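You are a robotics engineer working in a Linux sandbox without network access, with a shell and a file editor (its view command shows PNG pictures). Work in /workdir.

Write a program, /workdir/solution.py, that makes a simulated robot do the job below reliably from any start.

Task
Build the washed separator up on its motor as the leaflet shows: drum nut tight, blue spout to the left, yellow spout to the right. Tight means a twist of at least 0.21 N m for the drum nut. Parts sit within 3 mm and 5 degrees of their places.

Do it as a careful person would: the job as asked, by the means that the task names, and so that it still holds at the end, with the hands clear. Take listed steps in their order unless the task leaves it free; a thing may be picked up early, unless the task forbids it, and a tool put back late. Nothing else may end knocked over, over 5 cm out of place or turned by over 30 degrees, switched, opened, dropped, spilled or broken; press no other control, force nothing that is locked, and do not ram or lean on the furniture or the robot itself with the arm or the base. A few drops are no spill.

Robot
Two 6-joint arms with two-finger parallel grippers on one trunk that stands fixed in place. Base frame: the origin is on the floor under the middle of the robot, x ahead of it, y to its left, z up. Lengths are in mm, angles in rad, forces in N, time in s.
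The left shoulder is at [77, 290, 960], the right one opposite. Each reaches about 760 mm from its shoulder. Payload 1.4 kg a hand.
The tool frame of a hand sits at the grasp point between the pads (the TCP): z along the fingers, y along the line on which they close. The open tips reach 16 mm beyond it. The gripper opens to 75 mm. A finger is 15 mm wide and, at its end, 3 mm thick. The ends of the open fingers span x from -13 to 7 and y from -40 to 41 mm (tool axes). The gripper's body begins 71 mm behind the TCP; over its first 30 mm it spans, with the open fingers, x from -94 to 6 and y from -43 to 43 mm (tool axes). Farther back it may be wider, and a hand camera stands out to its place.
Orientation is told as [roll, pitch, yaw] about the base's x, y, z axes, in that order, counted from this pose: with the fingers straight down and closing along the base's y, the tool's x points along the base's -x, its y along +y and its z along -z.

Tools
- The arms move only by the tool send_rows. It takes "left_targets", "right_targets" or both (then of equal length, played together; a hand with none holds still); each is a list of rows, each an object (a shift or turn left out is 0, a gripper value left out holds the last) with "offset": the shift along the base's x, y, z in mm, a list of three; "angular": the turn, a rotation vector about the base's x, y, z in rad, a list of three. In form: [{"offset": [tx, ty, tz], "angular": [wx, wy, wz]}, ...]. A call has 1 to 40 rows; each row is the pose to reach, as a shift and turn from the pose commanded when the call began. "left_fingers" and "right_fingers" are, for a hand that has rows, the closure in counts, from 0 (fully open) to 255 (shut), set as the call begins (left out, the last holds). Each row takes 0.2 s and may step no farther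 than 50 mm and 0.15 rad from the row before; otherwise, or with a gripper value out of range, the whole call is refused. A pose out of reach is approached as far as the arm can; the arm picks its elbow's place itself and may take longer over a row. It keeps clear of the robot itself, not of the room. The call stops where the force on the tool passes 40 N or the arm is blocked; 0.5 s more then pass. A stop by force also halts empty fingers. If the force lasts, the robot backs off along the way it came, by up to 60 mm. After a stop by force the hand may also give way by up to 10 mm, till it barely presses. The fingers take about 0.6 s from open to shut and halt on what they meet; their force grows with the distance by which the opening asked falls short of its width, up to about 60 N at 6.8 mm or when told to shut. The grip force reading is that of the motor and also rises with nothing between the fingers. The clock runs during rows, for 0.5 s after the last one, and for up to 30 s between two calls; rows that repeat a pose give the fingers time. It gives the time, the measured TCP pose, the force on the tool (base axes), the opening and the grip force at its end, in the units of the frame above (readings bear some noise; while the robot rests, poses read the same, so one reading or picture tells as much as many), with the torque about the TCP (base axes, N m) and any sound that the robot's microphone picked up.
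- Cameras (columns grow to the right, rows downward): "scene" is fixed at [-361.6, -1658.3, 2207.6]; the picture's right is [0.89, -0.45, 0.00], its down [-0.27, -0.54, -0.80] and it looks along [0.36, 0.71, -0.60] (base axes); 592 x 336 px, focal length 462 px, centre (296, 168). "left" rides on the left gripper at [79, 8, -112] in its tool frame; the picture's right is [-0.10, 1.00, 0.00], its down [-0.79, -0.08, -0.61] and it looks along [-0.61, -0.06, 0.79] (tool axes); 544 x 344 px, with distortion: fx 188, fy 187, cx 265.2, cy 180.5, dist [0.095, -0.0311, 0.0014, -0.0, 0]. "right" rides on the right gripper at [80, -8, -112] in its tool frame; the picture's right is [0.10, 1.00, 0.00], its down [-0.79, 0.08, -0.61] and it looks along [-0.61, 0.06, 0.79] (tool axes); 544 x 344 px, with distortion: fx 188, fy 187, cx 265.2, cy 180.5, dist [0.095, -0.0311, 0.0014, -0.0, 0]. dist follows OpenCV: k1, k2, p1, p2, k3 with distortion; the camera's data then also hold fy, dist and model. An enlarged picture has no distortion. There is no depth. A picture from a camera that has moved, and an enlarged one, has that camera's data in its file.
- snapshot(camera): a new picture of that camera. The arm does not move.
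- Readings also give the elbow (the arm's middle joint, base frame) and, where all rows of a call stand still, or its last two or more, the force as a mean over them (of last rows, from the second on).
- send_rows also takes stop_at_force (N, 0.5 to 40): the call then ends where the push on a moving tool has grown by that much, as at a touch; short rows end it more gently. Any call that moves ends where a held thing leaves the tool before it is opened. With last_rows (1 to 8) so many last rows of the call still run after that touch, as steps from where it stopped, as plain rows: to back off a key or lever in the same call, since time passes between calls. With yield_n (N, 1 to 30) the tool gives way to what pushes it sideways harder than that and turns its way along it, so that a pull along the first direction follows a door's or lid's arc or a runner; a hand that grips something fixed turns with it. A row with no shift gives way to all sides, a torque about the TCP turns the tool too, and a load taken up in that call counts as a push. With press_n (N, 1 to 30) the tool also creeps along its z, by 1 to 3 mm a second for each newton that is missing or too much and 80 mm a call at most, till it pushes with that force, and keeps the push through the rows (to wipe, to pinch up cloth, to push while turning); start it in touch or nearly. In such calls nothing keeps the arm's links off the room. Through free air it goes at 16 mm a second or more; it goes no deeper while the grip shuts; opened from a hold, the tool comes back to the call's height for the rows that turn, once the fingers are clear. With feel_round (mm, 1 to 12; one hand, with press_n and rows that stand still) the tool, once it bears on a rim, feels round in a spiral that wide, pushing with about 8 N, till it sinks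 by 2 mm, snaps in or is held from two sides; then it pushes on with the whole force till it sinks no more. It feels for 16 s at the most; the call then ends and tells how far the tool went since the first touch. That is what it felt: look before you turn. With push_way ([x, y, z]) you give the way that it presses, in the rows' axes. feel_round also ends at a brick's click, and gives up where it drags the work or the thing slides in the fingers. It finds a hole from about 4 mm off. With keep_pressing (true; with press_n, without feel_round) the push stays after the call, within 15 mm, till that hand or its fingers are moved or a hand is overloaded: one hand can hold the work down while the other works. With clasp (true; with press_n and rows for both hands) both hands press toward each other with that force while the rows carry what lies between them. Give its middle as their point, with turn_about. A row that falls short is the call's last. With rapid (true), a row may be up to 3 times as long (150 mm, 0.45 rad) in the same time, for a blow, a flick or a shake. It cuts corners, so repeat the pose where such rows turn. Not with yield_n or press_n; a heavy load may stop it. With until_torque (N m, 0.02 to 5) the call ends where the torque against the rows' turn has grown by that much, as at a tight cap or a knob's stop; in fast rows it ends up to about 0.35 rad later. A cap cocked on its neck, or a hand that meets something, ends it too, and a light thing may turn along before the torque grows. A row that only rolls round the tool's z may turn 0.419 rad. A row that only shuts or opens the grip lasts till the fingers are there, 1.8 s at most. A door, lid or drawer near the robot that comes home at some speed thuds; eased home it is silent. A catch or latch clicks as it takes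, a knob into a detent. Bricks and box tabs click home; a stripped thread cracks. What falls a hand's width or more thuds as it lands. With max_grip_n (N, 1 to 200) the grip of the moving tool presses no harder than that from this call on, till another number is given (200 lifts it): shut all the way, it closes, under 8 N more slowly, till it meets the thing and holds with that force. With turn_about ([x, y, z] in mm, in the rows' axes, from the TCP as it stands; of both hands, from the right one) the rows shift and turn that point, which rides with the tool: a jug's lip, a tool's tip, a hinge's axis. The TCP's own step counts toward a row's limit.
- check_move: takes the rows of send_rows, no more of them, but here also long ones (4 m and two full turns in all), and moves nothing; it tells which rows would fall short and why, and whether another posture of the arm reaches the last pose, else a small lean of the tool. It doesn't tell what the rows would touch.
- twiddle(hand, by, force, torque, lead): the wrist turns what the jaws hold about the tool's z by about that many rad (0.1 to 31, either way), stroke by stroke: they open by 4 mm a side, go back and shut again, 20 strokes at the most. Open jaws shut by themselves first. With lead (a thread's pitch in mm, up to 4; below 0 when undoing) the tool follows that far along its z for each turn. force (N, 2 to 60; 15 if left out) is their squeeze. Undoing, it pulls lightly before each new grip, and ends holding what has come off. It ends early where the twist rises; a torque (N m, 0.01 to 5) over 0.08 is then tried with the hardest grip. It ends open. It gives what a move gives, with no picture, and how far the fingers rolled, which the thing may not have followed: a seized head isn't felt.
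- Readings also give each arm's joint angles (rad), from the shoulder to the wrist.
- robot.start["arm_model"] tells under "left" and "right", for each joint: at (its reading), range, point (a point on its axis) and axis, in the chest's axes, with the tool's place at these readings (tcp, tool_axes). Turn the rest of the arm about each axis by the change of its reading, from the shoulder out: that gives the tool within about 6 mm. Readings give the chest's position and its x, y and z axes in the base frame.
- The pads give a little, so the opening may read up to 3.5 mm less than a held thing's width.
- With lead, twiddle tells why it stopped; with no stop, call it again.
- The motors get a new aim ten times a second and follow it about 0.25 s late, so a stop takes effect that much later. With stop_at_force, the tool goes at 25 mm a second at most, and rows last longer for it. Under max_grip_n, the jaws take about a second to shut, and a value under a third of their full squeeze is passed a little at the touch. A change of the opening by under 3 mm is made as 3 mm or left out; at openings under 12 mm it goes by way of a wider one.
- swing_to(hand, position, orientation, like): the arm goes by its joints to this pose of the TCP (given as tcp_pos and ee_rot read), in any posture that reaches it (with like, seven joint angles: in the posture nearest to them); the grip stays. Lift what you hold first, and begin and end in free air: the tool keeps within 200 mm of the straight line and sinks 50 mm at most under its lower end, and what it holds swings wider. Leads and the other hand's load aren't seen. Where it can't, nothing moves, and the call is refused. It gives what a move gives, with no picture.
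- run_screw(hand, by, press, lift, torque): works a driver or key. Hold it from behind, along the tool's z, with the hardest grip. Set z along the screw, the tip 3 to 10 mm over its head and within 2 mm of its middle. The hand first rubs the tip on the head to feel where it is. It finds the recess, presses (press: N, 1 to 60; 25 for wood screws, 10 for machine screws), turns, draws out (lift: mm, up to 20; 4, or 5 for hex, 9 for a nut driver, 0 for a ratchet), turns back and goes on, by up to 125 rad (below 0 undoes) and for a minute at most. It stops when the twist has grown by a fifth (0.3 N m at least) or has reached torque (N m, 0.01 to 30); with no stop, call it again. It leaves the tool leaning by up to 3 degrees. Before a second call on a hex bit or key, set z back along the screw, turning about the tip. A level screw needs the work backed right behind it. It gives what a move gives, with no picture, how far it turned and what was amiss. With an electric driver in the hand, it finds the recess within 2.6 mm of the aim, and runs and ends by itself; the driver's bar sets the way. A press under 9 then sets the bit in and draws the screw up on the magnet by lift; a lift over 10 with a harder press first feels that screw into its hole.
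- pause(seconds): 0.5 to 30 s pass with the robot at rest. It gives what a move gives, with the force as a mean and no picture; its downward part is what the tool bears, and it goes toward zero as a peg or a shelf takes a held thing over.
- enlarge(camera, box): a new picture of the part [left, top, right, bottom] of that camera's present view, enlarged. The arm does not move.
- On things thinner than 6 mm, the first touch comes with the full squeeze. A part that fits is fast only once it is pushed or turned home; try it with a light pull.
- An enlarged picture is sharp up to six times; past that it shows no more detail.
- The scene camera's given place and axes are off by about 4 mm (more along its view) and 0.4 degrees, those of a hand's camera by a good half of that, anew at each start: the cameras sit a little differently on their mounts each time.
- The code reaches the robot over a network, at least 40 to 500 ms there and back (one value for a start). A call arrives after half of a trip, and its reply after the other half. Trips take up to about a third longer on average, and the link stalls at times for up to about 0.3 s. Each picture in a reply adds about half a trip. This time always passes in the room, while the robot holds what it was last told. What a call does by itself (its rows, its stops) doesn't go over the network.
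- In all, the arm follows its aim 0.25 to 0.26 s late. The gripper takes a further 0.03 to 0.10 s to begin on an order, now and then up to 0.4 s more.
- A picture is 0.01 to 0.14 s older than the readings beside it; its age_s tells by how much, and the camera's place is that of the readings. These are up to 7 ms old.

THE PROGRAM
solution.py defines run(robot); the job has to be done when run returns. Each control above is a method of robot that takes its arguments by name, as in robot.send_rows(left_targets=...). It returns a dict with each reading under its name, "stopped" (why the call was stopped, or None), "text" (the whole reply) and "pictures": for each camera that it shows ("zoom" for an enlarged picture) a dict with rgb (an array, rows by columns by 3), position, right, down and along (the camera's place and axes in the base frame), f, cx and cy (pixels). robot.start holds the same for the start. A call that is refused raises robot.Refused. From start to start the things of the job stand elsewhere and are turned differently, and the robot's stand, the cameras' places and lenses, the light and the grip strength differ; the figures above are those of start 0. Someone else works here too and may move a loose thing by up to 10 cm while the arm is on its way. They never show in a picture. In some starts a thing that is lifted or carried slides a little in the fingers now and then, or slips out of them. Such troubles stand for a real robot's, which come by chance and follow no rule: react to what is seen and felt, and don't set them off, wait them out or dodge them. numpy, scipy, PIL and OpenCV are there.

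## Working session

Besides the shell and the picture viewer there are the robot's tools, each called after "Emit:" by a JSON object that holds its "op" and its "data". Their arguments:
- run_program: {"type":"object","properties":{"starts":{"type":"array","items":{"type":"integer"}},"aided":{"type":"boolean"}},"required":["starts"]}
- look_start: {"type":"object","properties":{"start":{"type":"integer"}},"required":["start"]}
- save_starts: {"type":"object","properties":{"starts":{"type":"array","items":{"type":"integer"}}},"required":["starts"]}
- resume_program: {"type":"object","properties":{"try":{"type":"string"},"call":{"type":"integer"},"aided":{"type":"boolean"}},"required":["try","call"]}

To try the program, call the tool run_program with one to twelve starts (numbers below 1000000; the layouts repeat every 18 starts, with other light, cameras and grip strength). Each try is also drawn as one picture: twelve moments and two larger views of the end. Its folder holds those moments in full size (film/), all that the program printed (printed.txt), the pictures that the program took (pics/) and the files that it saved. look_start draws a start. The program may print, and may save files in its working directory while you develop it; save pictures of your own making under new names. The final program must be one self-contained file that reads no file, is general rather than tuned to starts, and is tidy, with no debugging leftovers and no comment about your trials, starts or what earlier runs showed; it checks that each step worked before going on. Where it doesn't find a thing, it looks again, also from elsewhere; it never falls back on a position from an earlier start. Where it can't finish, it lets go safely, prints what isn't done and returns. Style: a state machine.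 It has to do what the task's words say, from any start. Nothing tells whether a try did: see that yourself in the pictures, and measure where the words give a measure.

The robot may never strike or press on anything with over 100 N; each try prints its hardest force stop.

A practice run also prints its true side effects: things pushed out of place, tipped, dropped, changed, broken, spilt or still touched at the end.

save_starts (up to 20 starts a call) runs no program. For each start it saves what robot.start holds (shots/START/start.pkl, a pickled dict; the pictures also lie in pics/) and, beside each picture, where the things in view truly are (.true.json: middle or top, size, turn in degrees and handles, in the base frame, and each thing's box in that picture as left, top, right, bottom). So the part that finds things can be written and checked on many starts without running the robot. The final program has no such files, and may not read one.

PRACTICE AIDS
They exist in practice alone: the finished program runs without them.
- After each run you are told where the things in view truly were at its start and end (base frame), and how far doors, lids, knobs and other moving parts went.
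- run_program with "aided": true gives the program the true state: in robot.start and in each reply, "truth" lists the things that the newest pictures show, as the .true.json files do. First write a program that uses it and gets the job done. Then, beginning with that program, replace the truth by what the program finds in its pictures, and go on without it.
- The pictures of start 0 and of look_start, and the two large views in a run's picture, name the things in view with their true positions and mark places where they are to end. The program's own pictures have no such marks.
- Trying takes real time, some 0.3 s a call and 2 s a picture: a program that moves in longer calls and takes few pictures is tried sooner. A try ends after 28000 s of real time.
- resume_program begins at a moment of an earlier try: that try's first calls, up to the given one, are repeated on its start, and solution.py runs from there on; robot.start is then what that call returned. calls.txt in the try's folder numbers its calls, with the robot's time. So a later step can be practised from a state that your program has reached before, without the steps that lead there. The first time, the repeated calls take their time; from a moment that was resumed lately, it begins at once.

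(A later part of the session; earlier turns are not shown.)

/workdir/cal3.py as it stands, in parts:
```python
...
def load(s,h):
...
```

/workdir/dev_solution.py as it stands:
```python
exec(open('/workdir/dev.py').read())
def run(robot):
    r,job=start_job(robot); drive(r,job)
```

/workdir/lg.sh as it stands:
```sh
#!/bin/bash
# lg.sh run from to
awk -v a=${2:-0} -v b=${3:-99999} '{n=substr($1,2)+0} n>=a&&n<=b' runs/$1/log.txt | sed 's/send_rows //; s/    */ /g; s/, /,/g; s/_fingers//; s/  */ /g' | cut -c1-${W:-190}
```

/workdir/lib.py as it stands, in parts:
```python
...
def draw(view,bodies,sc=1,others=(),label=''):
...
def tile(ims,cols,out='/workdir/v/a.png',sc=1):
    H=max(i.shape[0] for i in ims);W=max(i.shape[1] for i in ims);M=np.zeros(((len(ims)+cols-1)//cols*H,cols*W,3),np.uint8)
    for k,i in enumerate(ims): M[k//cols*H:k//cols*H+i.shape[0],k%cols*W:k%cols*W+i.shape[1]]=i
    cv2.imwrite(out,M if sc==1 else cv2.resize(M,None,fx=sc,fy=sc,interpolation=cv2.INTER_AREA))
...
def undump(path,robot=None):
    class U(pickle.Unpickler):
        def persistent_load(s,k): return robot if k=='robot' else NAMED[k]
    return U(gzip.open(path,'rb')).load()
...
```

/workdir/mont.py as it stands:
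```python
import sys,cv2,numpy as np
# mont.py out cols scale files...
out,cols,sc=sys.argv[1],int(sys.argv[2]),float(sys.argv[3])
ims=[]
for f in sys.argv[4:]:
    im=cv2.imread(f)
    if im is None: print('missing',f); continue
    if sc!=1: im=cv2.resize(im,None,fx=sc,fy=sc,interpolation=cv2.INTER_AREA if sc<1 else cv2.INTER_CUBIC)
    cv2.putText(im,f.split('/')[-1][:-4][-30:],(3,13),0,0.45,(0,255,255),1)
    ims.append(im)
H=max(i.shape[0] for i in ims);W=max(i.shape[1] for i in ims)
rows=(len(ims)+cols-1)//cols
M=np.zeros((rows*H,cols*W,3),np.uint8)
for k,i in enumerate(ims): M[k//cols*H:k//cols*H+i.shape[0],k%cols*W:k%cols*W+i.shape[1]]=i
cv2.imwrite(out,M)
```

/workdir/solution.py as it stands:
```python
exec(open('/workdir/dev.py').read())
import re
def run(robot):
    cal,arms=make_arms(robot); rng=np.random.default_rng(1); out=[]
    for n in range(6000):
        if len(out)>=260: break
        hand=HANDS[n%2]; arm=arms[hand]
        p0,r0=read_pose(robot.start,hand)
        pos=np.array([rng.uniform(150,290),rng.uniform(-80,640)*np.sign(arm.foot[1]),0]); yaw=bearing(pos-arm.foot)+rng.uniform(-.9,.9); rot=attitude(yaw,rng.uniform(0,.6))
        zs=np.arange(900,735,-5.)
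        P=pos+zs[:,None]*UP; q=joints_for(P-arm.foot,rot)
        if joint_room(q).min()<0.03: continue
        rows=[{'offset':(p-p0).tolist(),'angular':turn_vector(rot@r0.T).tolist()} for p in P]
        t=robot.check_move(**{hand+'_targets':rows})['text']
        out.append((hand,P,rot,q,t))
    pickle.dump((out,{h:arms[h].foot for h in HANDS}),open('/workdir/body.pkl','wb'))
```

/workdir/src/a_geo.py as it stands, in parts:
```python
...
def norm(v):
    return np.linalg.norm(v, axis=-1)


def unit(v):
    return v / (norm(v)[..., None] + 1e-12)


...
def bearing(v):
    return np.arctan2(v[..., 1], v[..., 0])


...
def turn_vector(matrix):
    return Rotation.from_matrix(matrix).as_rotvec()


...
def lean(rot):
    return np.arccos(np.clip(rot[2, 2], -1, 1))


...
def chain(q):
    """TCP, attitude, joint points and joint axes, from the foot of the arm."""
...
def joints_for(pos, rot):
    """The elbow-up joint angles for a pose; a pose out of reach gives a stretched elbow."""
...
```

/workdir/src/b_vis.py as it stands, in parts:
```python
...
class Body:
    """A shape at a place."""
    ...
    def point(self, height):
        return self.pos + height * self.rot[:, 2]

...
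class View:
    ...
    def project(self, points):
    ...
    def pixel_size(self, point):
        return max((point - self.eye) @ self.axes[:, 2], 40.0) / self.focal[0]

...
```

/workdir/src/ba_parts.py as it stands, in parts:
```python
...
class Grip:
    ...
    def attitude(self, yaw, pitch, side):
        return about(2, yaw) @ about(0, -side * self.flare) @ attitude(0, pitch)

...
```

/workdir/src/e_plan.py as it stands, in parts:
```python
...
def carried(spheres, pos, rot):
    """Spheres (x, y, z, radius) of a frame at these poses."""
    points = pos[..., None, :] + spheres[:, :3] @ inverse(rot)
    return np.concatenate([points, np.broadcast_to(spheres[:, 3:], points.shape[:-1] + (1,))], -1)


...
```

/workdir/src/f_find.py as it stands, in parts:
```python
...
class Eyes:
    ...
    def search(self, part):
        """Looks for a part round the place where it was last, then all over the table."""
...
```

View /workdir/v/a.png

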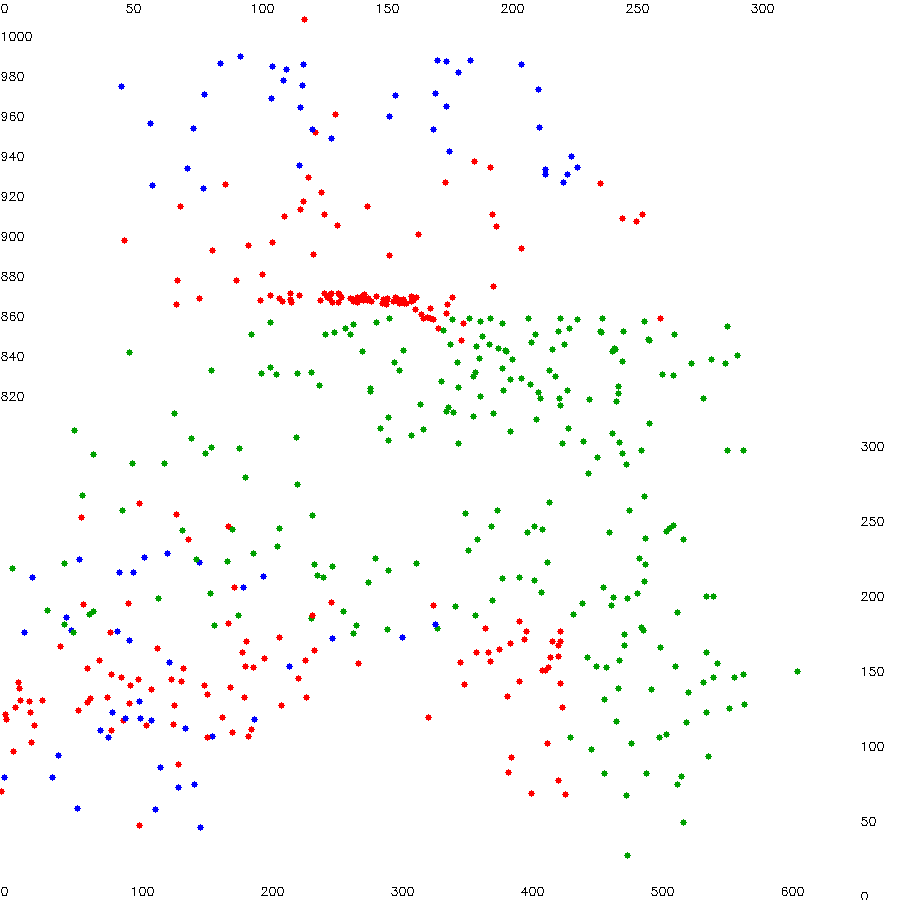

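```bash
cd /workdir; cat > body.py <<'E'
exec(open('lib.py').read())
import re
out,feet=pickle.load(open('body.pkl','rb'))
X=[];Y=[]
for hand,P,rot,q,t in out:
    m=re.search(r'\(row (\d+): (.*?); short by (\S+)',t)
    k=int(m.group(1))-1 if m else len(P)
    if m and k==0: continue
    for j in range(0,min(k,len(P))): X.append((P[j]+3*UP,rot,hand)); Y.append(False)
    if m: X.append((P[k]+float(m.group(3))*UP,rot,hand)); Y.append(True)
fingers=np.stack([(FINGER_SPHERES+[0,75/2,0,0])*[1,s,1,1] for s in(1,-1)],1).reshape(-1,4)
SP=np.vstack([fingers,BODY_SPHERES])
S=np.array([carried(SP,p,r) for p,r,h in X]); Y=np.array(Y)
from scipy.optimize import minimize
def gap(p):
    xm,zt,ym,zb=p
    d=np.maximum(np.stack([S[...,0]-xm,abs(S[...,1])-ym,np.maximum(S[...,2]-zt,zb-S[...,2])],-1),0); return (norm(d)-S[...,3])
def f(p):
    g=gap(p).min(1); return np.minimum(abs(g[Y]),8).mean()+np.minimum(np.maximum(-g[~Y],0),8).sum()/Y.sum()/3
r=minimize(f,[160,850,420,800],method='Nelder-Mead'); print(r.x,r.fun)
g=gap(r.x); w=g.argmin(1); g=g.min(1)
print(np.percentile(g[Y],[0,5,25,50,75,95,100]), np.sort(g[~Y])[:10])
for k in np.flatnonzero(Y&(g>5)): print(X[k][0].round(),X[k][2],round(bearing(X[k][1][:,1])/DEG-90),round(lean(X[k][1])/DEG),g[k].round(),SP[w[k]],(X[k][0]+X[k][1]@np.array([-87,0,122])).round())
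E
python3 body.py
```

```text
[169.04 848.93 418.7  808.43] 5.105581284971013
[-13.5   -6.1   -0.1    0.81  10.98  11.86  33.39] [-17.49 -17.49 -17.49 -17.49 -17.49 -17.49 -17.49 -16.87 -15.78 -14.86]
[188.  75. 877.] right 86 25 11.0 [ -4.5  39.  -14.    2. ] [180. -55. 951.]
[152. 139. 877.] left -9 9 12.0 [ -4.5  39.  -14.    2. ] [ 49. 155. 984.]
[155.  54. 877.] left -51 20 11.0 [ -4.5 -39.  -14.    2. ] [ 77. 150. 963.]
[170. 437. 787.] left 28 5 10.0 [ 12. -26.  86.  20.] [ 85. 391. 902.]
[156. -46. 877.] right 37 18 11.0 [ -4.5  39.  -14.    2. ] [  60. -120.  965.]
[ 186. -110.  877.] right 35 3 12.0 [ -4.5  39.  -14.    2. ] [ 109. -164.  994.]
[153. -21. 877.] left -103 14 11.0 [ -4.5 -39.  -14.    2. ] [179.  90. 974.]
[180.  19. 876.] left -17 0 11.0 [ -4.5 -39.  -14.    2. ] [ 96.  45. 998.]
[201.  38. 876.] right 82 2 11.0 [ -4.5  39.  -14.    2. ] [188. -52. 996.]
[160. -22. 878.] left -96 20 12.0 [ -4.5 -39.  -14.    2. ] [173. 100. 963.]
[ 203. -369.  896.] right -26 1 33.0 [ -4.5 -39.  -14.    2. ] [ 122. -330. 1016.]
[185.   8. 877.] right 65 22 11.0 [ -4.5  39.  -14.    2. ] [ 133. -107.  958.]
[182.  12. 878.] right -249 26 13.0 [ -4.5  39.  -14.    2. ] [ 228. -111.  950.]
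[160. -30. 877.] left -115 29 12.0 [ -4.5 -39.  -14.    2. ] [218.  92. 942.]
[183. -55. 877.] left -43 33 12.0 [ -4.5 -39.  -14.    2. ] [ 81.  40. 933.]
[182. -37. 877.] right 49 3 12.0 [ -4.5  39.  -14.    2. ] [ 121. -108.  995.]
[185.   0. 877.] right 61 28 12.0 [ -4.5  39.  -14.    2. ] [ 120. -117.  944.]
[155. -54. 877.] left -122 30 12.0 [ -4.5 -39.  -14.    2. ] [227.  61. 940.]
[ 197. -149.  877.] right 78 11 11.0 [ -4.5  39.  -14.    2. ] [ 174. -256.  980.]
[174.  26. 877.] right -251 30 12.0 [ -4.5  39.  -14.    2. ] [ 218. -103.  940.]
[188. 399. 876.] left 82 2 11.0 [ -4.5  39.  -14.    2. ] [175. 309. 996.]
[160. -32. 877.] right -242 31 12.0 [ -4.5  39.  -14.    2. ] [ 225. -154.  936.]
[218. -42. 814.] left -30 25 5.0 [  2.  -46.5  35.    9. ] [105.  24. 887.]
[165. 449. 766.] left 39 1 6.0 [ 12. -26.  86.  20.] [ 95. 393. 886.]
[156.  -2. 877.] left -70 9 12.0 [ -4.5 -39.  -14.    2. ] [121.  96. 984.]
[202. 431. 874.] left 79 5 18.0 [ -4.5  39.  -14.    2. ] [183. 335. 988.]
[201. -68. 876.] left -75 2 11.0 [ -4.5 -39.  -14.    2. ] [179.  19. 995.]
[184. -77. 877.] right 43 4 12.0 [ -4.5  39.  -14.    2. ] [ 114. -142.  992.]
[166. -11. 877.] right -241 28 12.0 [ -4.5  39.  -14.    2. ] [ 231. -129.  943.]
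[201.  81. 878.] left -97 19 12.0 [ -4.5 -39.  -14.    2. ] [216. 203. 964.]
[198. -95. 876.] right -264 3 11.0 [ -4.5  39.  -14.    2. ] [ 208. -187.  994.]
[156. -87. 877.] right 72 15 11.0 [ -4.5  39.  -14.    2. ] [ 120. -196.  973.]
[165.  37. 877.] left -48 28 12.0 [ -4.5 -39.  -14.    2. ] [ 75. 137. 943.]
[192. 110. 877.] left -72 17 11.0 [ -4.5 -39.  -14.    2. ] [156. 223. 969.]
[178.  14. 877.] right 32 32 12.0 [ -4.5  39.  -14.    2. ] [ 61. -60. 934.]
[171. -59. 877.] left -35 11 11.0 [ -4.5 -39.  -14.    2. ] [ 82.   3. 980.]
[219. 426. 824.] left 76 4 11.0 [-2.  42.5 18.   5. ] [196. 334. 940.]
[154.  21. 877.] left -92 12 11.0 [ -4.5 -39.  -14.    2. ] [158. 131. 979.]
[173.   7. 877.] right 55 12 11.0 [ -4.5  39.  -14.    2. ] [109. -84. 978.]
[171.   6. 877.] right 55 7 12.0 [ -4.5  39.  -14.    2. ] [113. -78. 987.]
[197. -80. 877.] left -100 10 12.0 [ -4.5 -39.  -14.    2. ] [215.  25. 982.]
[194.  16. 877.] right 56 20 11.0 [ -4.5  39.  -14.    2. ] [125. -86. 962.]
[ 154. -477.  780.] right -39 10 9.0 [-87.   0. 122.  27.] [  71. -409.  885.]
[171.  82. 877.] left -27 2 12.0 [ -4.5 -39.  -14.    2. ] [ 88. 123. 995.]
```

```bash
cd /workdir; W=220 ./lg.sh 030_start3 373 555 | grep -v '\] [lr] [0-9]* ' | grep -v '== turn_nut' | cut -c1-200; cd runs/030_start3/v; ls | awk -F. '$1>=373 && $2=="jpg"' | tr '\n' ' '; ls ../../030_start1/v | awk -F. '$1>=318 && $1<560 && $2=="jpg"' | tr '\n' ' '
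```

```text
[373 599s] fit NUT sup 0.91 col 1.00 n 116 at [545.2 98.6 896.3] d [ 0.2 0.5 -0.2] tilt [ 0.7 -0.3] sd [1.14 0.55 1.07]
[373 599s] fit STACK sup 0.68 col 0.84 n 478 at [544.2 99.8 729.9] d [-0. -0.5 -0.7] tilt [ 0.2 -0.3] sd [0.25 0.21 0.13]
[373 599s] sits drum nut [ 0.36 -0.34 0.41] 0.8 0.0 0.91 116
[373 599s] == hold_drum drum nut 
[373 599s] strokes right [ 60.2 81.36 24.06 33.17 -79.13]
[377 609s] fit STACK sup 0.78 col 0.20 n 373 at [543.1 96.9 730.4] d [-1.2 -3.4 -0.2] tilt [0.5 0.7] sd [0.87 0.75 0.19]
[384 618s] fit STACK sup 0.87 col 0.24 n 320 at [545. 102.1 730.2] d [ 0.7 1.9 -0.4] tilt [-0.2 -0.5] sd [0.99 1.84 0.81]
[390 630s] fit NUT sup 0.93 col 1.00 n 116 at [547.2 98.9 896.8] d [2. 0.3 0.5] tilt [0.5 0.3] sd [1.09 0.62 0.9 ]
[390 630s] fit STACK sup 0.20 col 0.19 n 495 at [546.5 100. 733.7] d [ 2.2 -0.3 3.1] tilt [ 0.2 -0. ] sd [0.49 0.49 0.29]
[390 630s] nut [ 0.23 -1.03 6.13] [('drum base',165.0,817.0,0),('drum cover',-49.0,839.0,0)]
[474 861s] fit NUT sup 0.20 col 0.00 n 118 at [545.1 101. 889. ] d [-2.1 2.1 1.2] tilt [-1. -0.8] sd [2.39 1.64 1.78]
[474 861s] fit STACK sup 0.21 col 0.24 n 474 at [545.5 102.2 730.7] d [1.2 1.9 0.1] tilt [0.2 0. ] sd [0.46 0.52 0.21]
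[474 861s] nut [-0.93 -1.23 1.26] [('drum base',162.0,817.0,0),('drum cover',-49.0,839.0,0)]
[474 861s] TROUBLE the drum nut is not to be seen on the drum
[474 861s] == recover drum nut 
[481 875s] == hold_drum drum nut 
[481 875s] strokes right [ 60.24 81.36 24.06 33.27 -79.03]
[484 878s] fit STACK sup 0.78 col 0.00 n 436 at [545.3 96.8 730.7] d [ 1. -3.5 0.1] tilt [-0.6 0.3] sd [0.86 0.7 0.23]
[488 883s] fit STACK sup 0.82 col 0.00 n 326 at [545.1 104.3 730.6] d [0.8 4. 0. ] tilt [-0.3 -0. ] sd [0.79 1.45 0.59]
[493 894s] fit NUT sup 0.50 col 0.50 n 119 at [547.3 98.4 887.8] d [ 0.1 -0.5 0.1] tilt [0.5 0.8] sd [1.8 1.08 1.7 ]
[493 894s] fit STACK sup 0.19 col 0.45 n 536 at [540.7 95.9 731. ] d [-3.5 -4.4 0.4] tilt [-0.1 -0.1] sd [0.44 0.41 0.26]
[493 894s] nut [ 6.73 2.85 -0.15] [('drum base',162.0,817.0,0),('drum cover',-50.0,839.0,0)]
[501 905s] fit NUT sup 0.30 col 0.00 n 118 at [550.5 97.4 896.2] d [ 3.2 -1. 8.3] tilt [0.7 0.5] sd [2.92 1.63 1.75]
[501 905s] fit STACK sup 0.17 col 0.24 n 484 at [545.8 103.5 732.7] d [1.5 3.2 2.1] tilt [ 0. -0.1] sd [0.54 0.48 0.26]
[501 905s] nut [ 4.76 -5.94 6.4 ] [('drum base',162.0,817.0,0),('drum cover',-50.0,839.0,0)]
[501 905s] TROUBLE the drum nut is not to be seen on the drum
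[501 905s] == recover drum nut 
[508 919s] == hold_drum drum nut 
[508 919s] strokes right [ 60.46 81.36 24.06 33.58 -78.72]
[511 921s] fit STACK sup 0.82 col 0.38 n 500 at [544.8 93.8 730.7] d [ 0.5 -6.5 0.1] tilt [-0. 0.7] sd [0.78 0.66 0.2 ]
[514 925s] fit STACK sup 0.81 col 0.49 n 312 at [545. 106.2 731.1] d [0.7 5.9 0.5] tilt [-0.4 0.4] sd [0.85 1.62 0.66]
[519 935s] fit NUT sup 0.40 col 0.43 n 118 at [547.6 99.3 887.2] d [ 0.3 0.8 -0.6] tilt [-1.1 -0.4] sd [1.88 1.14 1.72]
[519 935s] fit STACK sup 0.18 col 0.32 n 637 at [546.1 99. 730.5] d [ 1.9 -1.2 -0.1] tilt [ 0.2 -0.1] sd [0.5 0.4 0.25]
[519 935s] nut [ 1.05 0.55 -0.37] [('drum base',161.0,817.0,0),('drum cover',-51.0,839.0,0)]
[519 935s] TROUBLE the drum nut is not to be seen on the drum
[519 935s] == recover drum nut 
[524 946s] == hold_drum drum nut 
[524 946s] strokes right [ 60.67 81.36 24.06 33.85 -78.45]
[527 949s] fit STACK sup 0.50 col 0.19 n 722 at [544.9 91.8 730.3] d [ 0.6 -8.5 -0.3] tilt [0.1 0.2] sd [0.95 0.95 0.22]
[531 954s] fit STACK sup 0.80 col 0.00 n 319 at [545.7 107.2 731.4] d [1.4 6.9 0.8] tilt [-0.5 0.5] sd [0.79 1.46 0.58]
[537 966s] fit NUT sup 0.34 col 0.36 n 121 at [546.9 99.4 886.2] d [-0.4 1. -1.7] tilt [-1.1 -0.2] sd [2.43 1.5 2.37]
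[537 966s] fit STACK sup 0.18 col 0.22 n 675 at [545.2 98.7 730.2] d [ 0.9 -1.6 -0.4] tilt [ 0.1 -0. ] sd [0.45 0.4 0.26]
[537 966s] nut [ 1.55 0.75 -1. ] [('drum base',158.0,817.0,0),('drum cover',-54.0,839.0,0)]
[537 966s] TROUBLE the drum nut is not to be seen on the drum
[537 966s] == recover drum nut 
[542 977s] == hold_drum drum nut 
[542 977s] strokes right [ 60.72 81.36 24.06 33.99 -78.3 ]
[545 979s] fit STACK sup 0.48 col 0.29 n 762 at [545.2 92.2 730.8] d [ 0.9 -8.1 0.2] tilt [0. 0.3] sd [0.89 0.81 0.2 ]
[545 979s] TROUBLE the drum does not look as it should
[545 979s] == recover drum nut 
[548 986s] == hold_drum drum nut 
[548 986s] strokes right [ 60.72 81.36 24.06 33.99 -78.3 ]
[551 988s] fit STACK sup 0.43 col 0.29 n 755 at [545.5 92.5 730.6] d [ 1.2 -7.8 0. ] tilt [-0. 0.3] sd [0.97 0.9 0.22]
[551 988s] TROUBLE the drum does not look as it should
[551 988s] == give_up drum nut 
0373.jpg 0377.jpg 0384.jpg 0390.jpg 0474.jpg 0484.jpg 0488.jpg 0493.jpg 0501.jpg 0511.jpg 0514.jpg 0519.jpg 0527.jpg 0531.jpg 0537.jpg 0545.jpg 0551.jpg 0318.jpg 0322.jpg 0329.jpg 0335.jpg 0504.jpg 0514.jpg 0518.jpg 0523.jpg 0534.jpg 
```

```bash
cd /workdir/runs/030_start3/v; python3 /workdir/mont.py /workdir/v/a.png 3 0.85 0377.jpg 0384.jpg 0390.jpg 0474.jpg 0527.jpg 0531.jpg ../../030_start1/v/0335.jpg ../../030_start1/v/0504.jpg ../../030_start1/v/0534.jpg
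```

```text
(no output)
```

View /workdir/v/a.png

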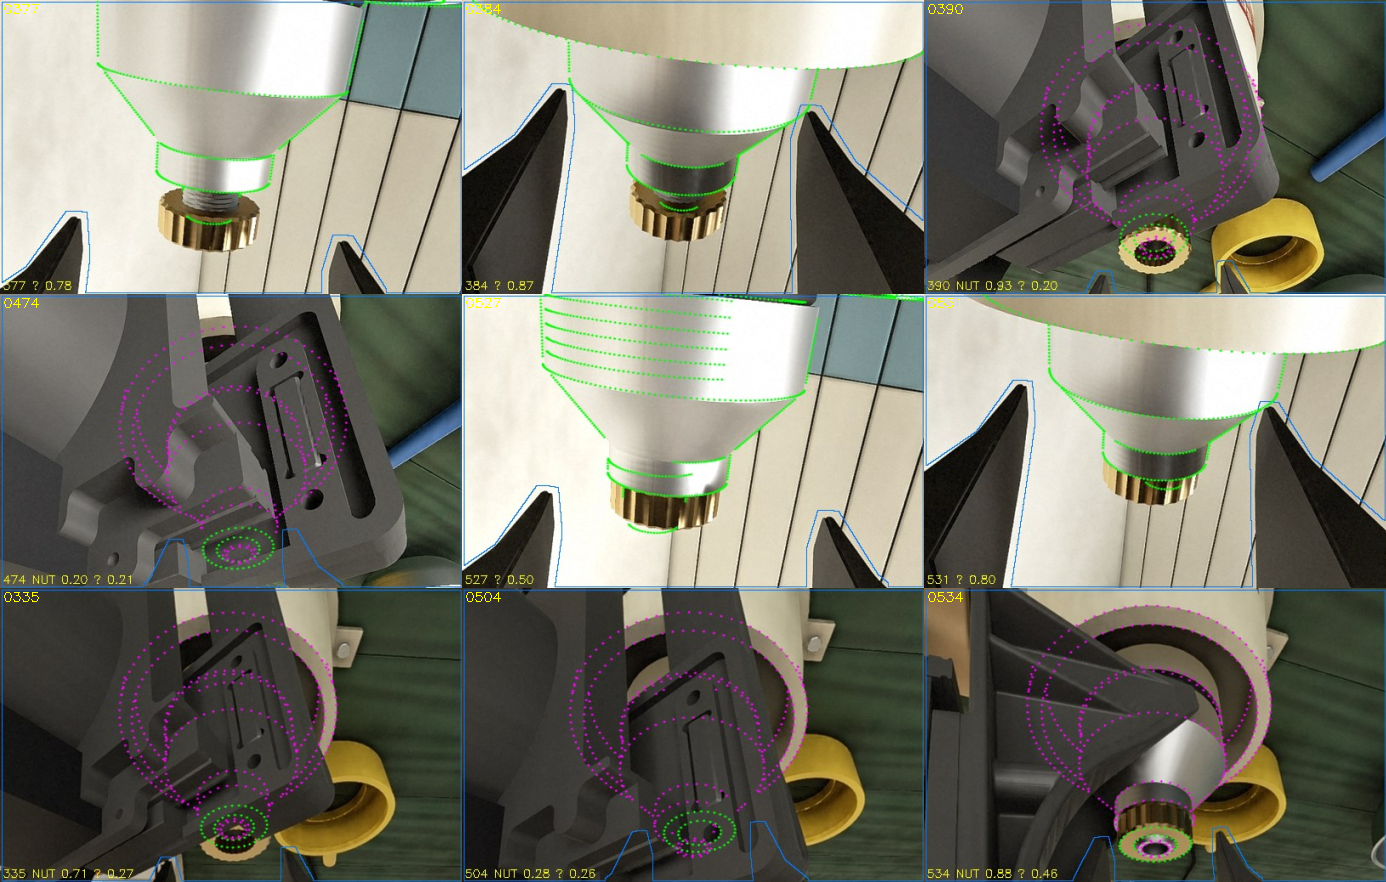

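```bash
cd /workdir/runs/; python3 /workdir/mont.py /workdir/v/a.png 3 0.85 030_start0/v/0608.jpg 030_start0/v/0620.jpg 030_start1/v/0673.jpg 030_start2/v/0667.jpg 030_start2/v/0682.jpg 030_start1/v/0695.jpg; cd ..;  W=200 ./lg.sh 030_start2 667 683;  W=200 ./lg.sh 030_start1 618 720 | grep -E '== (release|check|choose|centre)|sits|centred|STACK'
```

```text
[667 1262s] fit FLOAT sup 0.71 col 0.58 n 92 at [540. 100.9 966.9] d [ 1.5 1.2 -0.6] tilt [-2.1 -1.8] sd [0.56 0.46 0.4 ]
[667 1262s] held float 0.71 [ 0.87 0.06 -1.76] [-2.1 -1.85]
[667 1262s] fit STACK sup 0.88 col 0.56 n 432 at [543.7 99.7 731.2] d [-0.3 -0.4 1.6] tilt [ 0.1 -0.1] sd [0.33 0.32 0.08]
[667 1262s] == insert float believed [540. 100.9 966.9] true [538.0,99.0,977.0] z[966.0,988.0] tilt 1 yaw 114.0
[668 1265s] r 4 -> [534.1,98.4,1003.5] F [-1.2,-1.0,-0.5] M [0.03,-0.01,-0.02] open 10.6 22.8 
[669 1267s] r 2 -> [537.6,97.1,999.1] F [0.5,-0.2,-0.2] M [-0.01,0.02,-0.03] open 10.6 22.7 
[670 1268s] r 2 -> [538.2,97.6,993.6] F [-0.3,-1.3,-1.1] M [-0.03,-0.04,-0.05] open 10.6 22.8 
[671 1269s] r 3 -> [538.2,97.9,983.0] F [0.6,1.3,0.7] M [0.04,0.03,-0.02] open 10.6 23.1 
[672 1270s] r 2 -> [539.8,98.7,999.5] F [-1.2,-0.8,-0.9] M [0.01,0.0,0.01] open 10.6 22.9 
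[673 1272s] r 2 -> [538.8,97.2,982.1] F [1.4,0.3,1.1] M [-0.01,0.05,-0.02] open 10.6 23.2 
[674 1273s] r 2 -> [540.4,97.9,1000.9] F [1.7,2.6,0.6] M [-0.04,0.03,-0.03] open 10.6 22.6 
[675 1274s] r 2 -> [538.7,98.1,981.6] F [1.6,1.1,0.4] M [-0.04,0.0,0.0] open 10.6 23.1 
[675 1274s] at mouth [ 0.07 -0.78 -8.73]
[676 1276s] r 5 -> [538.1,98.1,969.8] F [0.6,0.9,1.0] M [-0.03,-0.01,0.0] open 10.6 22.4 
[676 1276s] inserted 24.0 [-0.36 -1.21 -6.57]
[677 1278s] r 6 -> [537.7,99.8,951.3] F [1.3,1.1,0.1] M [-0.02,0.01,-0.02] open 10.6 23.0 
[677 1278s] inserted 4 [-0.09 -0.58 -5.19]
[677 1278s] == centre float believed [545.5 97.7 911. ] true [544.0,97.0,923.0] z[910.0,935.0] tilt 3 yaw 114.0
[678 1280s] r 4 -> [537.7,99.5,951.7] F [0.1,0.4,0.1] M [-0.01,-0.01,-0.02] open 10.6 23.1 
[679 1282s] r 4 -> [537.7,100.0,951.2] F [0.9,0.9,1.1] M [-0.03,-0.04,0.02] open 10.6 22.6 
[679 1282s] centred [ 1.55 -1.13 0. ] [ 0.85 -1.06 -5.33]
[679 1282s] == release float believed [545.6 97.9 910.9] true [544.0,97.0,923.0] z[910.0,935.0] tilt 3 yaw 114.0
[680 1283s] r 1 {'right': 173} -> [538.2,100.8,955.0] F [-0.9,-0.5,0.3] M [-0.01,0.01,0.0] open 24.6 0.0 
[681 1284s] r 5 -> [539.2,98.3,976.8] F [-0.3,-0.4,-0.5] M [0.0,0.0,-0.01] open 24.6 0.0 
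[681 1284s] == check float believed [545.7 98.2 912.2] true [544.0,96.0,922.0] z[911.0,933.0] tilt 0 yaw 113.0
[682 1284s] fit FLOAT sup 0.00 col 0.00 n 0 at [544.3 97.2 907.2] d [-1.4 -1. -5. ] tilt [0. 0.] sd [100. 100. 100.]
[682 1284s] TROUBLE the float is not in its place
[682 1284s] == recover float believed [544. 100.1 729.6] true [544.0,96.0,922.0] z[911.0,933.0] tilt 0 yaw 113.0
[683 1287s] r 4 -> [540.5,98.4,994.2] F [-3.0,-2.7,-1.4] M [0.01,-0.03,-0.03] open 24.6 0.1 
[683 1287s] == choose float believed [544. 100.1 729.6] true [544.0,96.0,922.0] z[911.0,933.0] tilt 0 yaw 113.0
[683 1287s] == search float believed [543.9 100.3 729.5] true [544.0,96.0,922.0] z[911.0,933.0] tilt 0 yaw 113.0
[621 966s] == centre yellow spout believed [546.7 98.4 854.8] true [549.0,59.0,882.0] z[856.0,907.0] tilt 0 yaw -88.0
[623 969s] centred [0.74 0.14 0. ] [ 1.12 -0.93 2.47]
[623 969s] == release yellow spout believed [545.4 98.3 854.8] true [548.0,60.0,882.0] z[856.0,907.0] tilt 0 yaw -88.0
[625 972s] == check yellow spout believed [546. 99.1 854.6] true [548.0,60.0,882.0] z[857.0,907.0] tilt 0 yaw -88.0
[626 972s] fit STACK sup 0.64 col 0.20 n 324 at [543.7 100.1 728.6] d [-1.2 -0.3 -0.1] tilt [ 0.4 -0.5] sd [0.34 0.35 0.18]
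[629 979s] sits yellow spout [ 0.31 -0.81 0.27] 0.1 0.4 0.96 378
[629 979s] == choose yellow spout believed [545.9 99.7 855.2] true [548.0,60.0,882.0] z[857.0,907.0] tilt 0 yaw -88.0
[641 999s] fit STACK sup 0.83 col 0.00 n 185 at [545.7 100.4 728.7] d [ 0.9 -0. 0. ] tilt [-0. 0.1] sd [0.49 0.42 0.39]
[645 1005s] == centre float chamber believed [547.4 99.7 899.3] true [547.0,100.0,922.0] z[900.0,944.0] tilt 0 yaw -146.0
[647 1008s] centred [ 1.05 -0.68 0. ] [ 1.15 -0.39 2.51]
[647 1008s] == release float chamber believed [546.1 100.4 899.2] true [546.0,101.0,922.0] z[900.0,944.0] tilt 0 yaw -146.0
[649 1011s] == check float chamber believed [546.6 99.9 898.7] true [546.0,101.0,922.0] z[900.0,943.0] tilt 0 yaw -146.0
[650 1011s] fit STACK sup 0.69 col 0.00 n 162 at [543.7 100.7 728.5] d [-1.2 0.3 -0.2] tilt [0.5 0.2] sd [0.4 0.43 0.56]
[650 1011s] sits float chamber [0.36 0.18 0.42] 0.1 0.0 0.88 378
[650 1011s] == choose float chamber believed [546.3 99.9 898.7] true [546.0,101.0,922.0] z[900.0,943.0] tilt 0 yaw -146.0
[662 1028s] fit STACK sup 0.81 col 0.78 n 351 at [543.9 100.4 729.2] d [-0.7 0. 0.4] tilt [0.1 0.1] sd [0.34 0.31 0.13]
[668 1036s] == centre float believed [545.8 100.2 913.6] true [544.0,101.0,926.0] z[914.0,939.0] tilt 3 yaw -106.0
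[670 1039s] centred [ 1.42 -0.49 0. ] [ 1. -0.21 -0.25]
[670 1039s] == release float believed [545.7 100.3 913.9] true [544.0,102.0,926.0] z[914.0,939.0] tilt 3 yaw -106.0
[672 1042s] == check float believed [545.7 100.3 910.2] true [543.0,102.0,922.0] z[911.0,933.0] tilt 0 yaw -106.0
[673 1042s] fit STACK sup 0.86 col 0.76 n 422 at [544.4 101.2 729. ] d [-0.2 0.9 0.1] tilt [-0. 0.] sd [0.27 0.25 0.09]
[673 1042s] sits float [-0.57 -0.43 -0.94] 0.1 0.0 0.64 8
[673 1042s] == choose float believed [545.5 99.4 909.8] true [543.0,102.0,922.0] z[911.0,933.0] tilt 0 yaw -106.0
[686 1060s] fit STACK sup 0.94 col 0.70 n 163 at [545.7 103.1 730. ] d [1. 2.7 1.2] tilt [-0.1 0. ] sd [0.51 0.73 0.4 ]
[690 1066s] == centre milk bowl believed [546.4 103.2 934.5] true [546.0,103.0,975.0] z[935.0,1015.0] tilt 1 yaw -57.0
[692 1069s] centred [ 1.42 -0.49 0. ] [-0.31 -0.06 1.29]
[692 1069s] == release milk bowl believed [545.1 103.5 935.2] true [544.0,103.0,975.0] z[934.0,1016.0] tilt 1 yaw -58.0
[694 1072s] == check milk bowl believed [546.7 102.8 935. ] true [545.0,103.0,974.0] z[935.0,1013.0] tilt 0 yaw -58.0
[695 1072s] fit STACK sup 0.92 col 0.38 n 110 at [544.4 101.1 728.8] d [-0.3 0.7 0.1] tilt [-0.1 0.3] sd [1.14 2.14 4.47]
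[695 1072s] sits milk bowl [-0.62 0.91 0.04] 0.1 0.0 0.77 349
[695 1072s] == choose milk bowl believed [545.5 100.8 933.7] true [545.0,103.0,974.0] z[935.0,1013.0] tilt 0 yaw -58.0
[707 1089s] fit STACK sup 0.79 col 0.00 n 309 at [543.7 102.5 728.5] d [-0.9 2. -0.3] tilt [-0. 0.] sd [0.32 0.27 0.08]
[712 1096s] == release milk plug believed [547.5 101.5 940. ] true [543.0,104.0,988.0] z[943.0,1033.0] tilt 1 yaw -75.0
[714 1099s] == check milk plug believed [544.4 103. 938.5] true [544.0,103.0,985.0] z[940.0,1030.0] tilt 0 yaw -75.0
[715 1099s] fit STACK sup 0.74 col 0.00 n 355 at [543.8 102.5 728.7] d [-0.7 2. -0.1] tilt [-0.1 -0. ] sd [0.27 0.24 0.06]
[715 1099s] sits milk plug [ 0.92 -0.6 -1.94] 1.5 0.0 0.91 104
[715 1099s] == choose milk plug believed [545.4 100.9 938.8] true [544.0,103.0,985.0] z[940.0,1030.0] tilt 0 yaw -75.0
```

View /workdir/v/a.png

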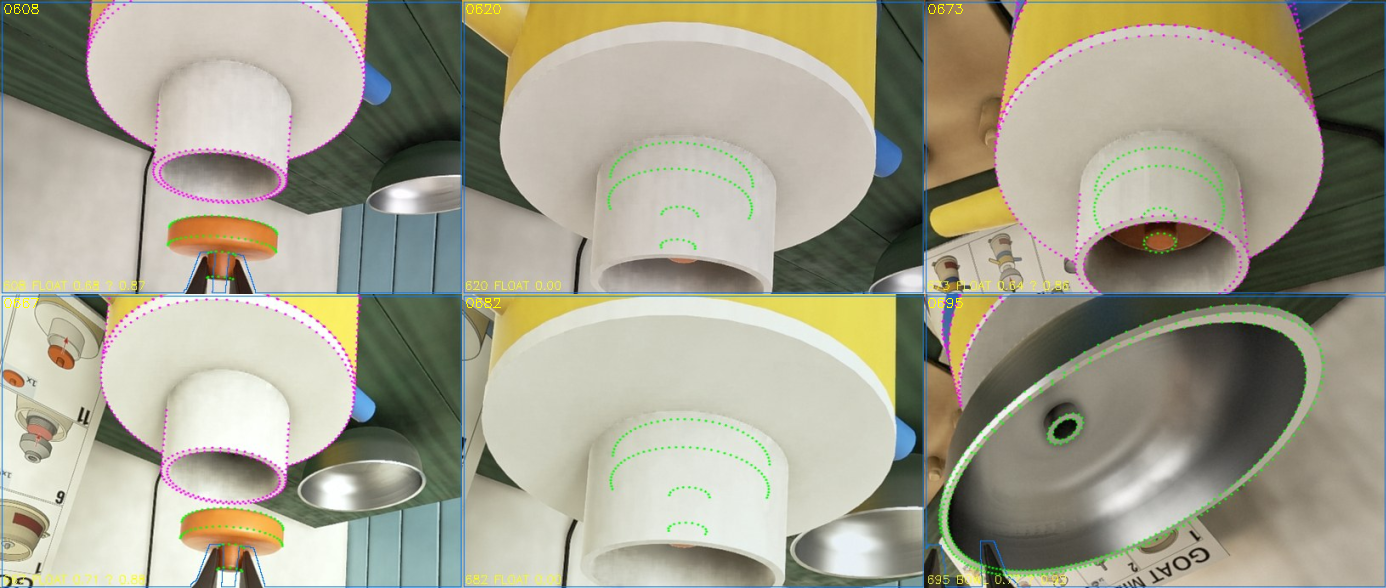

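```bash
cd /workdir; cat > st.py <<'E'
import re,sys,glob,numpy as np
res=[]
for d in sorted(sum([glob.glob('/workdir/runs/'+a+'*') for a in sys.argv[1:]],[])):
    L=open(d+'/log.txt').read().split('\n')
    for i,l in enumerate(L):
        if 'at mouth' in l:
            e=np.array(l.split('[')[2].strip(']').split(),float); n=0
            while re.search(r'send_rows [lr] 2  ->',L[i-1-n]): n+=1
            res.append((n,*e,L[i-1].split('send_rows ')[1][0]=='r'))
r=np.array(res)
for h in (0,1):
    k=r[:,4]==h; print('lr'[h],k.sum(),'nudges',np.bincount(r[k,0].astype(int)),'xy',np.percentile(np.hypot(r[k,1],r[k,2]),[50,90,100]).round(1),'z',np.percentile(abs(r[k,3]),[50,90,100]).round(1))
E
python3 st.py 030; ls *.py
```

```text
l 44 nudges [17 10  4  7  6] xy [0.6 0.9 1.3] z [0.7 1.6 2.4]
r 39 nudges [ 5 14  8  8  4] xy [0.6 0.8 1. ] z [0.7 1.7 8.7]
al.py
body.py
cal1.py
cal2.py
cal3.py
dev.py
dev_solution.py
ed.py
f1.py
f2.py
geom.py
gm.py
h1.py
kin.py
lib.py
m1.py
m2.py
m3.py
meas.py
mont.py
o1.py
p1.py
p2.py
p3.py
p4.py
q1.py
rs.py
solution.py
st.py
t1.py
t2.py
t3.py
t4.py
t5.py
t6.py
t7.py
t8.py
t9.py
vis.py
```

```bash
cd /workdir; cat > se.py <<'E'
exec(open('lib.py').read())
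LAG=Arm.FRICTION_LAG
def J(q):
    p,r,pts,ax=chain(q); return np.array([np.cross(a,p-o) for a,o in zip(ax,pts)]).T, np.array(ax).T
def trial(mode,pos,rot,rng):
    q0=joints_for(pos,rot); lag=LAG*rng.uniform(.6,1.5,6); bias=rng.normal(size=6)*np.array([0,.003,.003,.006,.004,0])
    d=np.sign(q0-joints_for(pos+[0,0,15],rot))*(abs(q0-joints_for(pos+[0,0,15],rot))>2e-3); d=np.where(d==0,rng.choice([-1,1],6),d)
    c=q0+d*LAG; q=c+bias-d*lag; tol=np.array([1,1,2.5])
    for n,g in enumerate((.9,.7,.7,.7,.7,.7,0)):
        p,r,_,_=chain(q); miss=pos-p
        if norm(miss/tol)<1 or not g: break
        m=miss*min(g,8/norm(miss))
        if mode=='A': nudge=joints_for(p+m,r)-q
        else:
            Jp,Jr=J(q); W=float(mode[1:]); A=np.vstack([Jp,W*Jr,25*np.eye(6)]); nudge=np.linalg.lstsq(A,np.r_[m,np.zeros(9)],rcond=None)[0]
            if mode[0]=='C':
                flip=(np.sign(nudge)!=d)&(abs(nudge)*norm(Jp.T)>0.6); d=np.where(flip,-d,d); nudge=nudge+flip*d*1.1*LAG
        c=c+nudge; q=np.clip(q,c+bias-lag,c+bias+lag)
    return n,norm(miss/tol),norm(turn_vector(chain(q)[1]@rot.T))/DEG
for name,pos,rot in (('left24',np.array([485,-200,-60.]),attitude(-.38,.42)),('right44',np.array([485,400,-60.]),attitude(.65,.77)),('right48hi',np.array([478,398,30.]),attitude(.65,.84)),('near',np.array([300,100,-180.]),attitude(.3,.3))):
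    print(name,joints_for(pos,rot).round(2))
    for mode in ('A','B30','B80','B200','C30','C80','C200'):
        rng=np.random.default_rng(0); r=np.array([trial(mode,pos,rot,rng) for _ in range(300)])
        print('  ',mode,'n',r[:,0].mean().round(2),'>4',(r[:,0]>4).mean().round(2),'fail',(r[:,1]>1).mean().round(2),'worst',r[:,1].max().round(1),'rot',np.percentile(r[:,2],[50,95]).round(1))
E
python3 se.py
```

```text
left24 [-0.39  0.83  0.99  0.91  0.    0.01]
   A n 1.22 >4 0.02 fail 0.0 worst 1.0 rot [0.3 0.8]
   B30 n 1.43 >4 0.01 fail 0.0 worst 1.0 rot [0.3 0.5]
   B80 n 1.28 >4 0.01 fail 0.0 worst 1.0 rot [0.3 0.5]
   B200 n 1.23 >4 0.01 fail 0.0 worst 1.0 rot [0.3 0.8]
   C30 n 1.02 >4 0.0 fail 0.0 worst 1.0 rot [0.3 0.5]
   C80 n 0.93 >4 0.0 fail 0.0 worst 1.0 rot [0.3 0.5]
   C200 n 0.95 >4 0.0 fail 0.0 worst 1.0 rot [0.3 0.7]
right44 [ 0.7   0.99  0.83  0.56 -0.03 -0.03]
   A n 1.31 >4 0.03 fail 0.0 worst 1.3 rot [0.3 0.9]
   B30 n 1.49 >4 0.02 fail 0.0 worst 1.0 rot [0.3 0.5]
   B80 n 1.35 >4 0.02 fail 0.0 worst 1.0 rot [0.3 0.5]
   B200 n 1.34 >4 0.03 fail 0.0 worst 1.0 rot [0.3 0.8]
   C30 n 1.01 >4 0.0 fail 0.0 worst 1.0 rot [0.3 0.4]
   C80 n 0.96 >4 0.0 fail 0.0 worst 1.0 rot [0.3 0.5]
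   C200 n 0.99 >4 0.0 fail 0.0 worst 1.0 rot [0.3 0.7]
right48hi [ 0.7   0.9   0.67  0.73 -0.04 -0.03]
   A n 1.53 >4 0.08 fail 0.05 worst 2.1 rot [0.3 0.9]
   B30 n 1.45 >4 0.02 fail 0.0 worst 1.0 rot [0.3 0.5]
   B80 n 1.35 >4 0.02 fail 0.0 worst 1.0 rot [0.3 0.5]
   B200 n 1.36 >4 0.03 fail 0.0 worst 1.0 rot [0.3 0.7]
   C30 n 1.0 >4 0.0 fail 0.0 worst 1.0 rot [0.2 0.4]
   C80 n 0.95 >4 0.0 fail 0.0 worst 1.0 rot [0.3 0.5]
   C200 n 1.0 >4 0.0 fail 0.0 worst 1.0 rot [0.3 0.7]
near [ 0.32  0.37  2.26  0.21 -0.01 -0.02]
   A n 1.67 >4 0.08 fail 0.0 worst 1.0 rot [0.4 0.9]
   B30 n 1.73 >4 0.1 fail 0.0 worst 1.0 rot [0.3 0.5]
   B80 n 1.54 >4 0.04 fail 0.0 worst 1.0 rot [0.3 0.7]
   B200 n 1.6 >4 0.06 fail 0.0 worst 1.0 rot [0.4 0.8]
   C30 n 1.19 >4 0.0 fail 0.0 worst 1.0 rot [0.3 0.5]
   C80 n 1.12 >4 0.01 fail 0.0 worst 1.0 rot [0.3 0.7]
   C200 n 1.09 >4 0.0 fail 0.0 worst 1.0 rot [0.4 0.8]
```

```bash
cd /workdir; cp dev_solution.py solution.py; cat > bias.py <<'E'
exec(open('lib.py').read())
import collections
R=collections.defaultdict(list)
for d in sorted(glob.glob('runs/030_start*')):
    sts=sorted(glob.glob(d+'/s/*'),key=os.path.getmtime)
    for s in sts:
        n,state=os.path.basename(s).split('_')[:2]
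        if state!='grasp': continue
        job=undump(s)
        for k in (int(n),int(n)-2):
            p=f'{d}/v/{k:04d}.pkl'
            if not os.path.exists(p): continue
            v,fits=undump(p); f=fits[0][0]; m=f.measured
            ray=m.pos-v.eye; h=unit(ray*FLAT)
            R[job.part.kind.name].append((m.pos[2]-job.calibration.table-job.part.height,np.degrees(m.rot[:,2]@h),np.degrees(m.rot[:,2]@np.cross(UP,h)),-ray[2],f.support))
for k,r in R.items():
    r=np.array(r); print(k.ljust(14),len(r),'dz,tilt along,tilt across,camh,sup',np.median(r,0).round(2),'sd',r.std(0)[:3].round(2))
E
python3 bias.py; cat gm.py
```

```text
drum base      12 dz,tilt along,tilt across,camh,sup [  1.14  -0.34  -0.03 207.59   0.96] sd [0.32 0.07 0.04]
rubber ring    12 dz,tilt along,tilt across,camh,sup [-0.19  0.25  0.11 70.36  1.  ] sd [0.78 0.1  0.19]
cone disc      59 dz,tilt along,tilt across,camh,sup [  0.39   0.3    0.07 102.98   0.83] sd [0.75 0.11 0.1 ]
dividing disc  10 dz,tilt along,tilt across,camh,sup [-0.03 -0.27  0.11 86.55  0.9 ] sd [0.49 0.16 0.15]
drum cover     20 dz,tilt along,tilt across,camh,sup [  0.06  -0.06   0.01 176.92   0.95] sd [2.48 0.06 0.05]
drum nut       8 dz,tilt along,tilt across,camh,sup [ -1.67   0.32  -0.16 127.64   0.92] sd [0.41 0.23 0.35]
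blue spout     6 dz,tilt along,tilt across,camh,sup [  0.53  -0.04  -0.06 138.99   0.98] sd [0.33 0.11 0.1 ]
yellow spout   10 dz,tilt along,tilt across,camh,sup [  0.12   0.05  -0.04 147.83   0.98] sd [0.59 0.07 0.07]
float chamber  6 dz,tilt along,tilt across,camh,sup [  0.3    0.02  -0.03 147.68   0.86] sd [0.42 0.07 0.13]
float          5 dz,tilt along,tilt across,camh,sup [-0.52 -0.94  0.02 98.91  0.76] sd [0.28 0.82 0.47]
milk bowl      2 dz,tilt along,tilt across,camh,sup [ -0.77  -0.05  -0.04 184.17   0.87] sd [0.07 0.01 0.04]
milk plug      2 dz,tilt along,tilt across,camh,sup [ -0.74  -2.03   0.23 154.05   0.89] sd [0.34 0.04 0.15]
import os; os.environ['OMP_NUM_THREADS']='1'
exec(open('/workdir/lib.py').read())
from scipy.optimize import least_squares
def mkview(d):
    v=View.__new__(View); v.__dict__.update(d); v.maps={}; v.image=cv2.GaussianBlur(v.rgb.astype(np.float32),(0,0),0.7); return v
def load7():
    L=pickle.load(open('/workdir/runs/007_start7/log.pkl','rb'))
    return {l[0]:(mkview(l[2]),l[3]) for l in L if len(l)>2}
def measure(views,pos,sh,fix=(),tie=(),sig=(6,4,3,2,1.5,1,1),others=(),lee=(4,4,2,.01),zsig=1.0):
    rims0=sh.rims[:,:2].copy(); n=len(rims0); rm=rims0.copy()
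    fits=[match(v,Body(sh,pos),lee,others) for v in views]
    poses=[(f.pos,f.rot) for f in fits]
    for it,sg in enumerate(sig):
        obs=[]
        for v,(p,R) in zip(views,poses):
            b=Body(sh,p,R); keep=sh.rims.copy(); fl=sh.flanks; sh.flanks=np.zeros((0,5)); sh.rims[:,3]=np.arange(n)
            rows=visible_edges(v,b,others,4); sh.rims=keep; sh.flanks=fl
            I=rows[:,7].astype(int); D=unit(rows[:,:3]*FLAT); rows[:,:3]=D*rm[I,:1]+rm[I,1:2]*UP
            P,uv,nr=pixels_and_normals(v,b,rows)
            outward=v.project(P+0.1*D@R.T)-uv
            off,w=v.nearest_edges(uv,nr,rows[:,6]*np.sign((outward*nr).sum(1)),sg); w=w*(v.at(v.hidden,uv)==0)
            obs.append((D,I,uv+off[:,None]*nr,nr,w))
        def res(x,full=False):
            r=x[:2*n].reshape(n,2); o=[]; pr2=[]
            for k,(v,(p,R),(D,I,q,nr,w)) in enumerate(zip(views,poses,obs)):
                d=x[2*n+5*k:][:5]; P=D*r[I,:1]+r[I,1:2]*UP; RR=turn([d[3]/100,d[4]/100,0])@R
                o.append(((v.project(p+d[:3]+P@RR.T)-q)*nr).sum(1)*w)
                pr2+=[RR[:2,2]/.004*1.5,[(p[2]+d[2]-pos[2])/zsig*1.5],(p[:2]+d[:2]-np.mean([pp[0][:2]+x[2*n+5*kk:][:2] for kk,pp in enumerate(poses)],0))/.7*1.5]
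            if full: return o
            pr=(r-rims0)*(.3 if it>1 else 2)
            for i,j in fix: pr[i,j]*=300
            e=np.concatenate(o); e=np.sign(e)*np.sqrt(np.log1p((e/(.4*sg))**2))*.4*sg
            return np.concatenate([e,pr.ravel(),[30*(r[a,j]-r[b,j]) for a,b,j in tie]]+pr2)
        x=least_squares(res,np.r_[rm.ravel(),np.zeros(5*len(views))],max_nfev=15).x
        out=res(x,True); rm=x[:2*n].reshape(n,2)
        poses=[(p+x[2*n+5*k:][:3],turn([*x[2*n+5*k+3:][:2]/100,0])@R) for k,(p,R) in enumerate(poses)]
    e=np.concatenate(out);I=np.concatenate([o[1] for o in obs]);w=np.concatenate([o[4] for o in obs])
    print('  '+'; '.join(f'{r:.2f},{z:.2f} ({((I==i)&(w>0.25)&(abs(e)<.7)).sum()}/{(I==i).sum()})' for i,(r,z) in enumerate(rm)))
    print('  tilt',[np.degrees(R[:2,2]).round(1).tolist() for p,R in poses],[(p-pos).round(1).tolist() for p,R in poses])
    ims=[]
    for v,(p,R),(D,I,q,nr,w) in zip(views,poses,obs):
        im=draw(v,[])
        for u,vv in v.project(p+(D*rm[I,:1]+rm[I,1:2]*UP)@R.T): cv2.circle(im,(int(u*16),int(vv*16)),10,(0,255,0),-1,cv2.LINE_AA,4)
        ims.append(im)
    return ims,poses
def S(profile,rims,flanks=()): return Shape(profile,'pale',[(*r,0,1)[:2]+((r[2],1) if len(r)>2 else (0,1)) for r in rims],flanks,[rims[0][:2]])
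def scatter(sets,xr,yr,size=(260,220),label=''):
    im=np.full((size[1],size[0],3),255,np.uint8); f=lambda x,y:(int((x-xr[0])/(xr[1]-xr[0])*size[0]),int((yr[1]-y)/(yr[1]-yr[0])*size[1]))
    cv2.line(im,f(0,yr[0]),f(0,yr[1]),(180,180,180));cv2.line(im,f(xr[0],0),f(xr[1],0),(180,180,180));cv2.rectangle(im,(0,0),size,(0,0,0))
    for k,(x,y) in enumerate(sets):
        for a,b in zip(x,y): cv2.circle(im,f(a,b),2,[(200,0,0),(0,0,220),(0,150,0),(0,150,200)][k%4],-1)
    cv2.putText(im,f'{label} x{xr} y{yr}',(3,12),0,.35,(0,0,0)); return im
def ray(v,u,w): return unit(v.axes@np.r_[(np.array([u,w])-v.centre)/v.focal,1])
def tri(*obs):
    A=sum(np.eye(3)-np.outer(d,d) for d in [ray(*o) for o in obs]); b=sum((np.eye(3)-np.outer(d,d))@o[0].eye for o in obs for d in [ray(*o)])
    p=np.linalg.solve(A,b); return p,[np.round(o[0].project(p)-o[1:],1).tolist() for o in obs]
def onz(v,u,w,z): d=ray(v,u,w); return v.eye+d*(z-v.eye[2])/d[2]
```

```bash
cd /workdir; cat > fl.py <<'E'
exec(open('gm.py').read())
ims=[]
for kind,runs in ((FLOAT,'012'),(PLUG,'1')):
  for d in runs:
    for s in sorted(glob.glob(f'runs/030_start{d}/s/*_{kind.name.split()[-1]}.pkl')):
        n,state=os.path.basename(s).split('_')[:2]
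        if state not in('grasp','insert'): continue
        v,fits=undump(f'runs/030_start{d}/v/{n}.pkl'); f=fits[0][0]
        up=Body(f.shape,f.pos)
        c=v.project(f.point(kind.shape.top/2)); h=(kind.shape.top/2+20)/v.pixel_size(f.pos); sc=170/h
        im=draw(v,[up],sc=sc); c=(c*sc).astype(int); im=cv2.copyMakeBorder(im,300,300,300,300,0)[c[1]+130:c[1]+470,c[0]+130:c[0]+470]; ims.append(im)
tile(ims,4)
E
python3 fl.py
```

```text
(no output)
```

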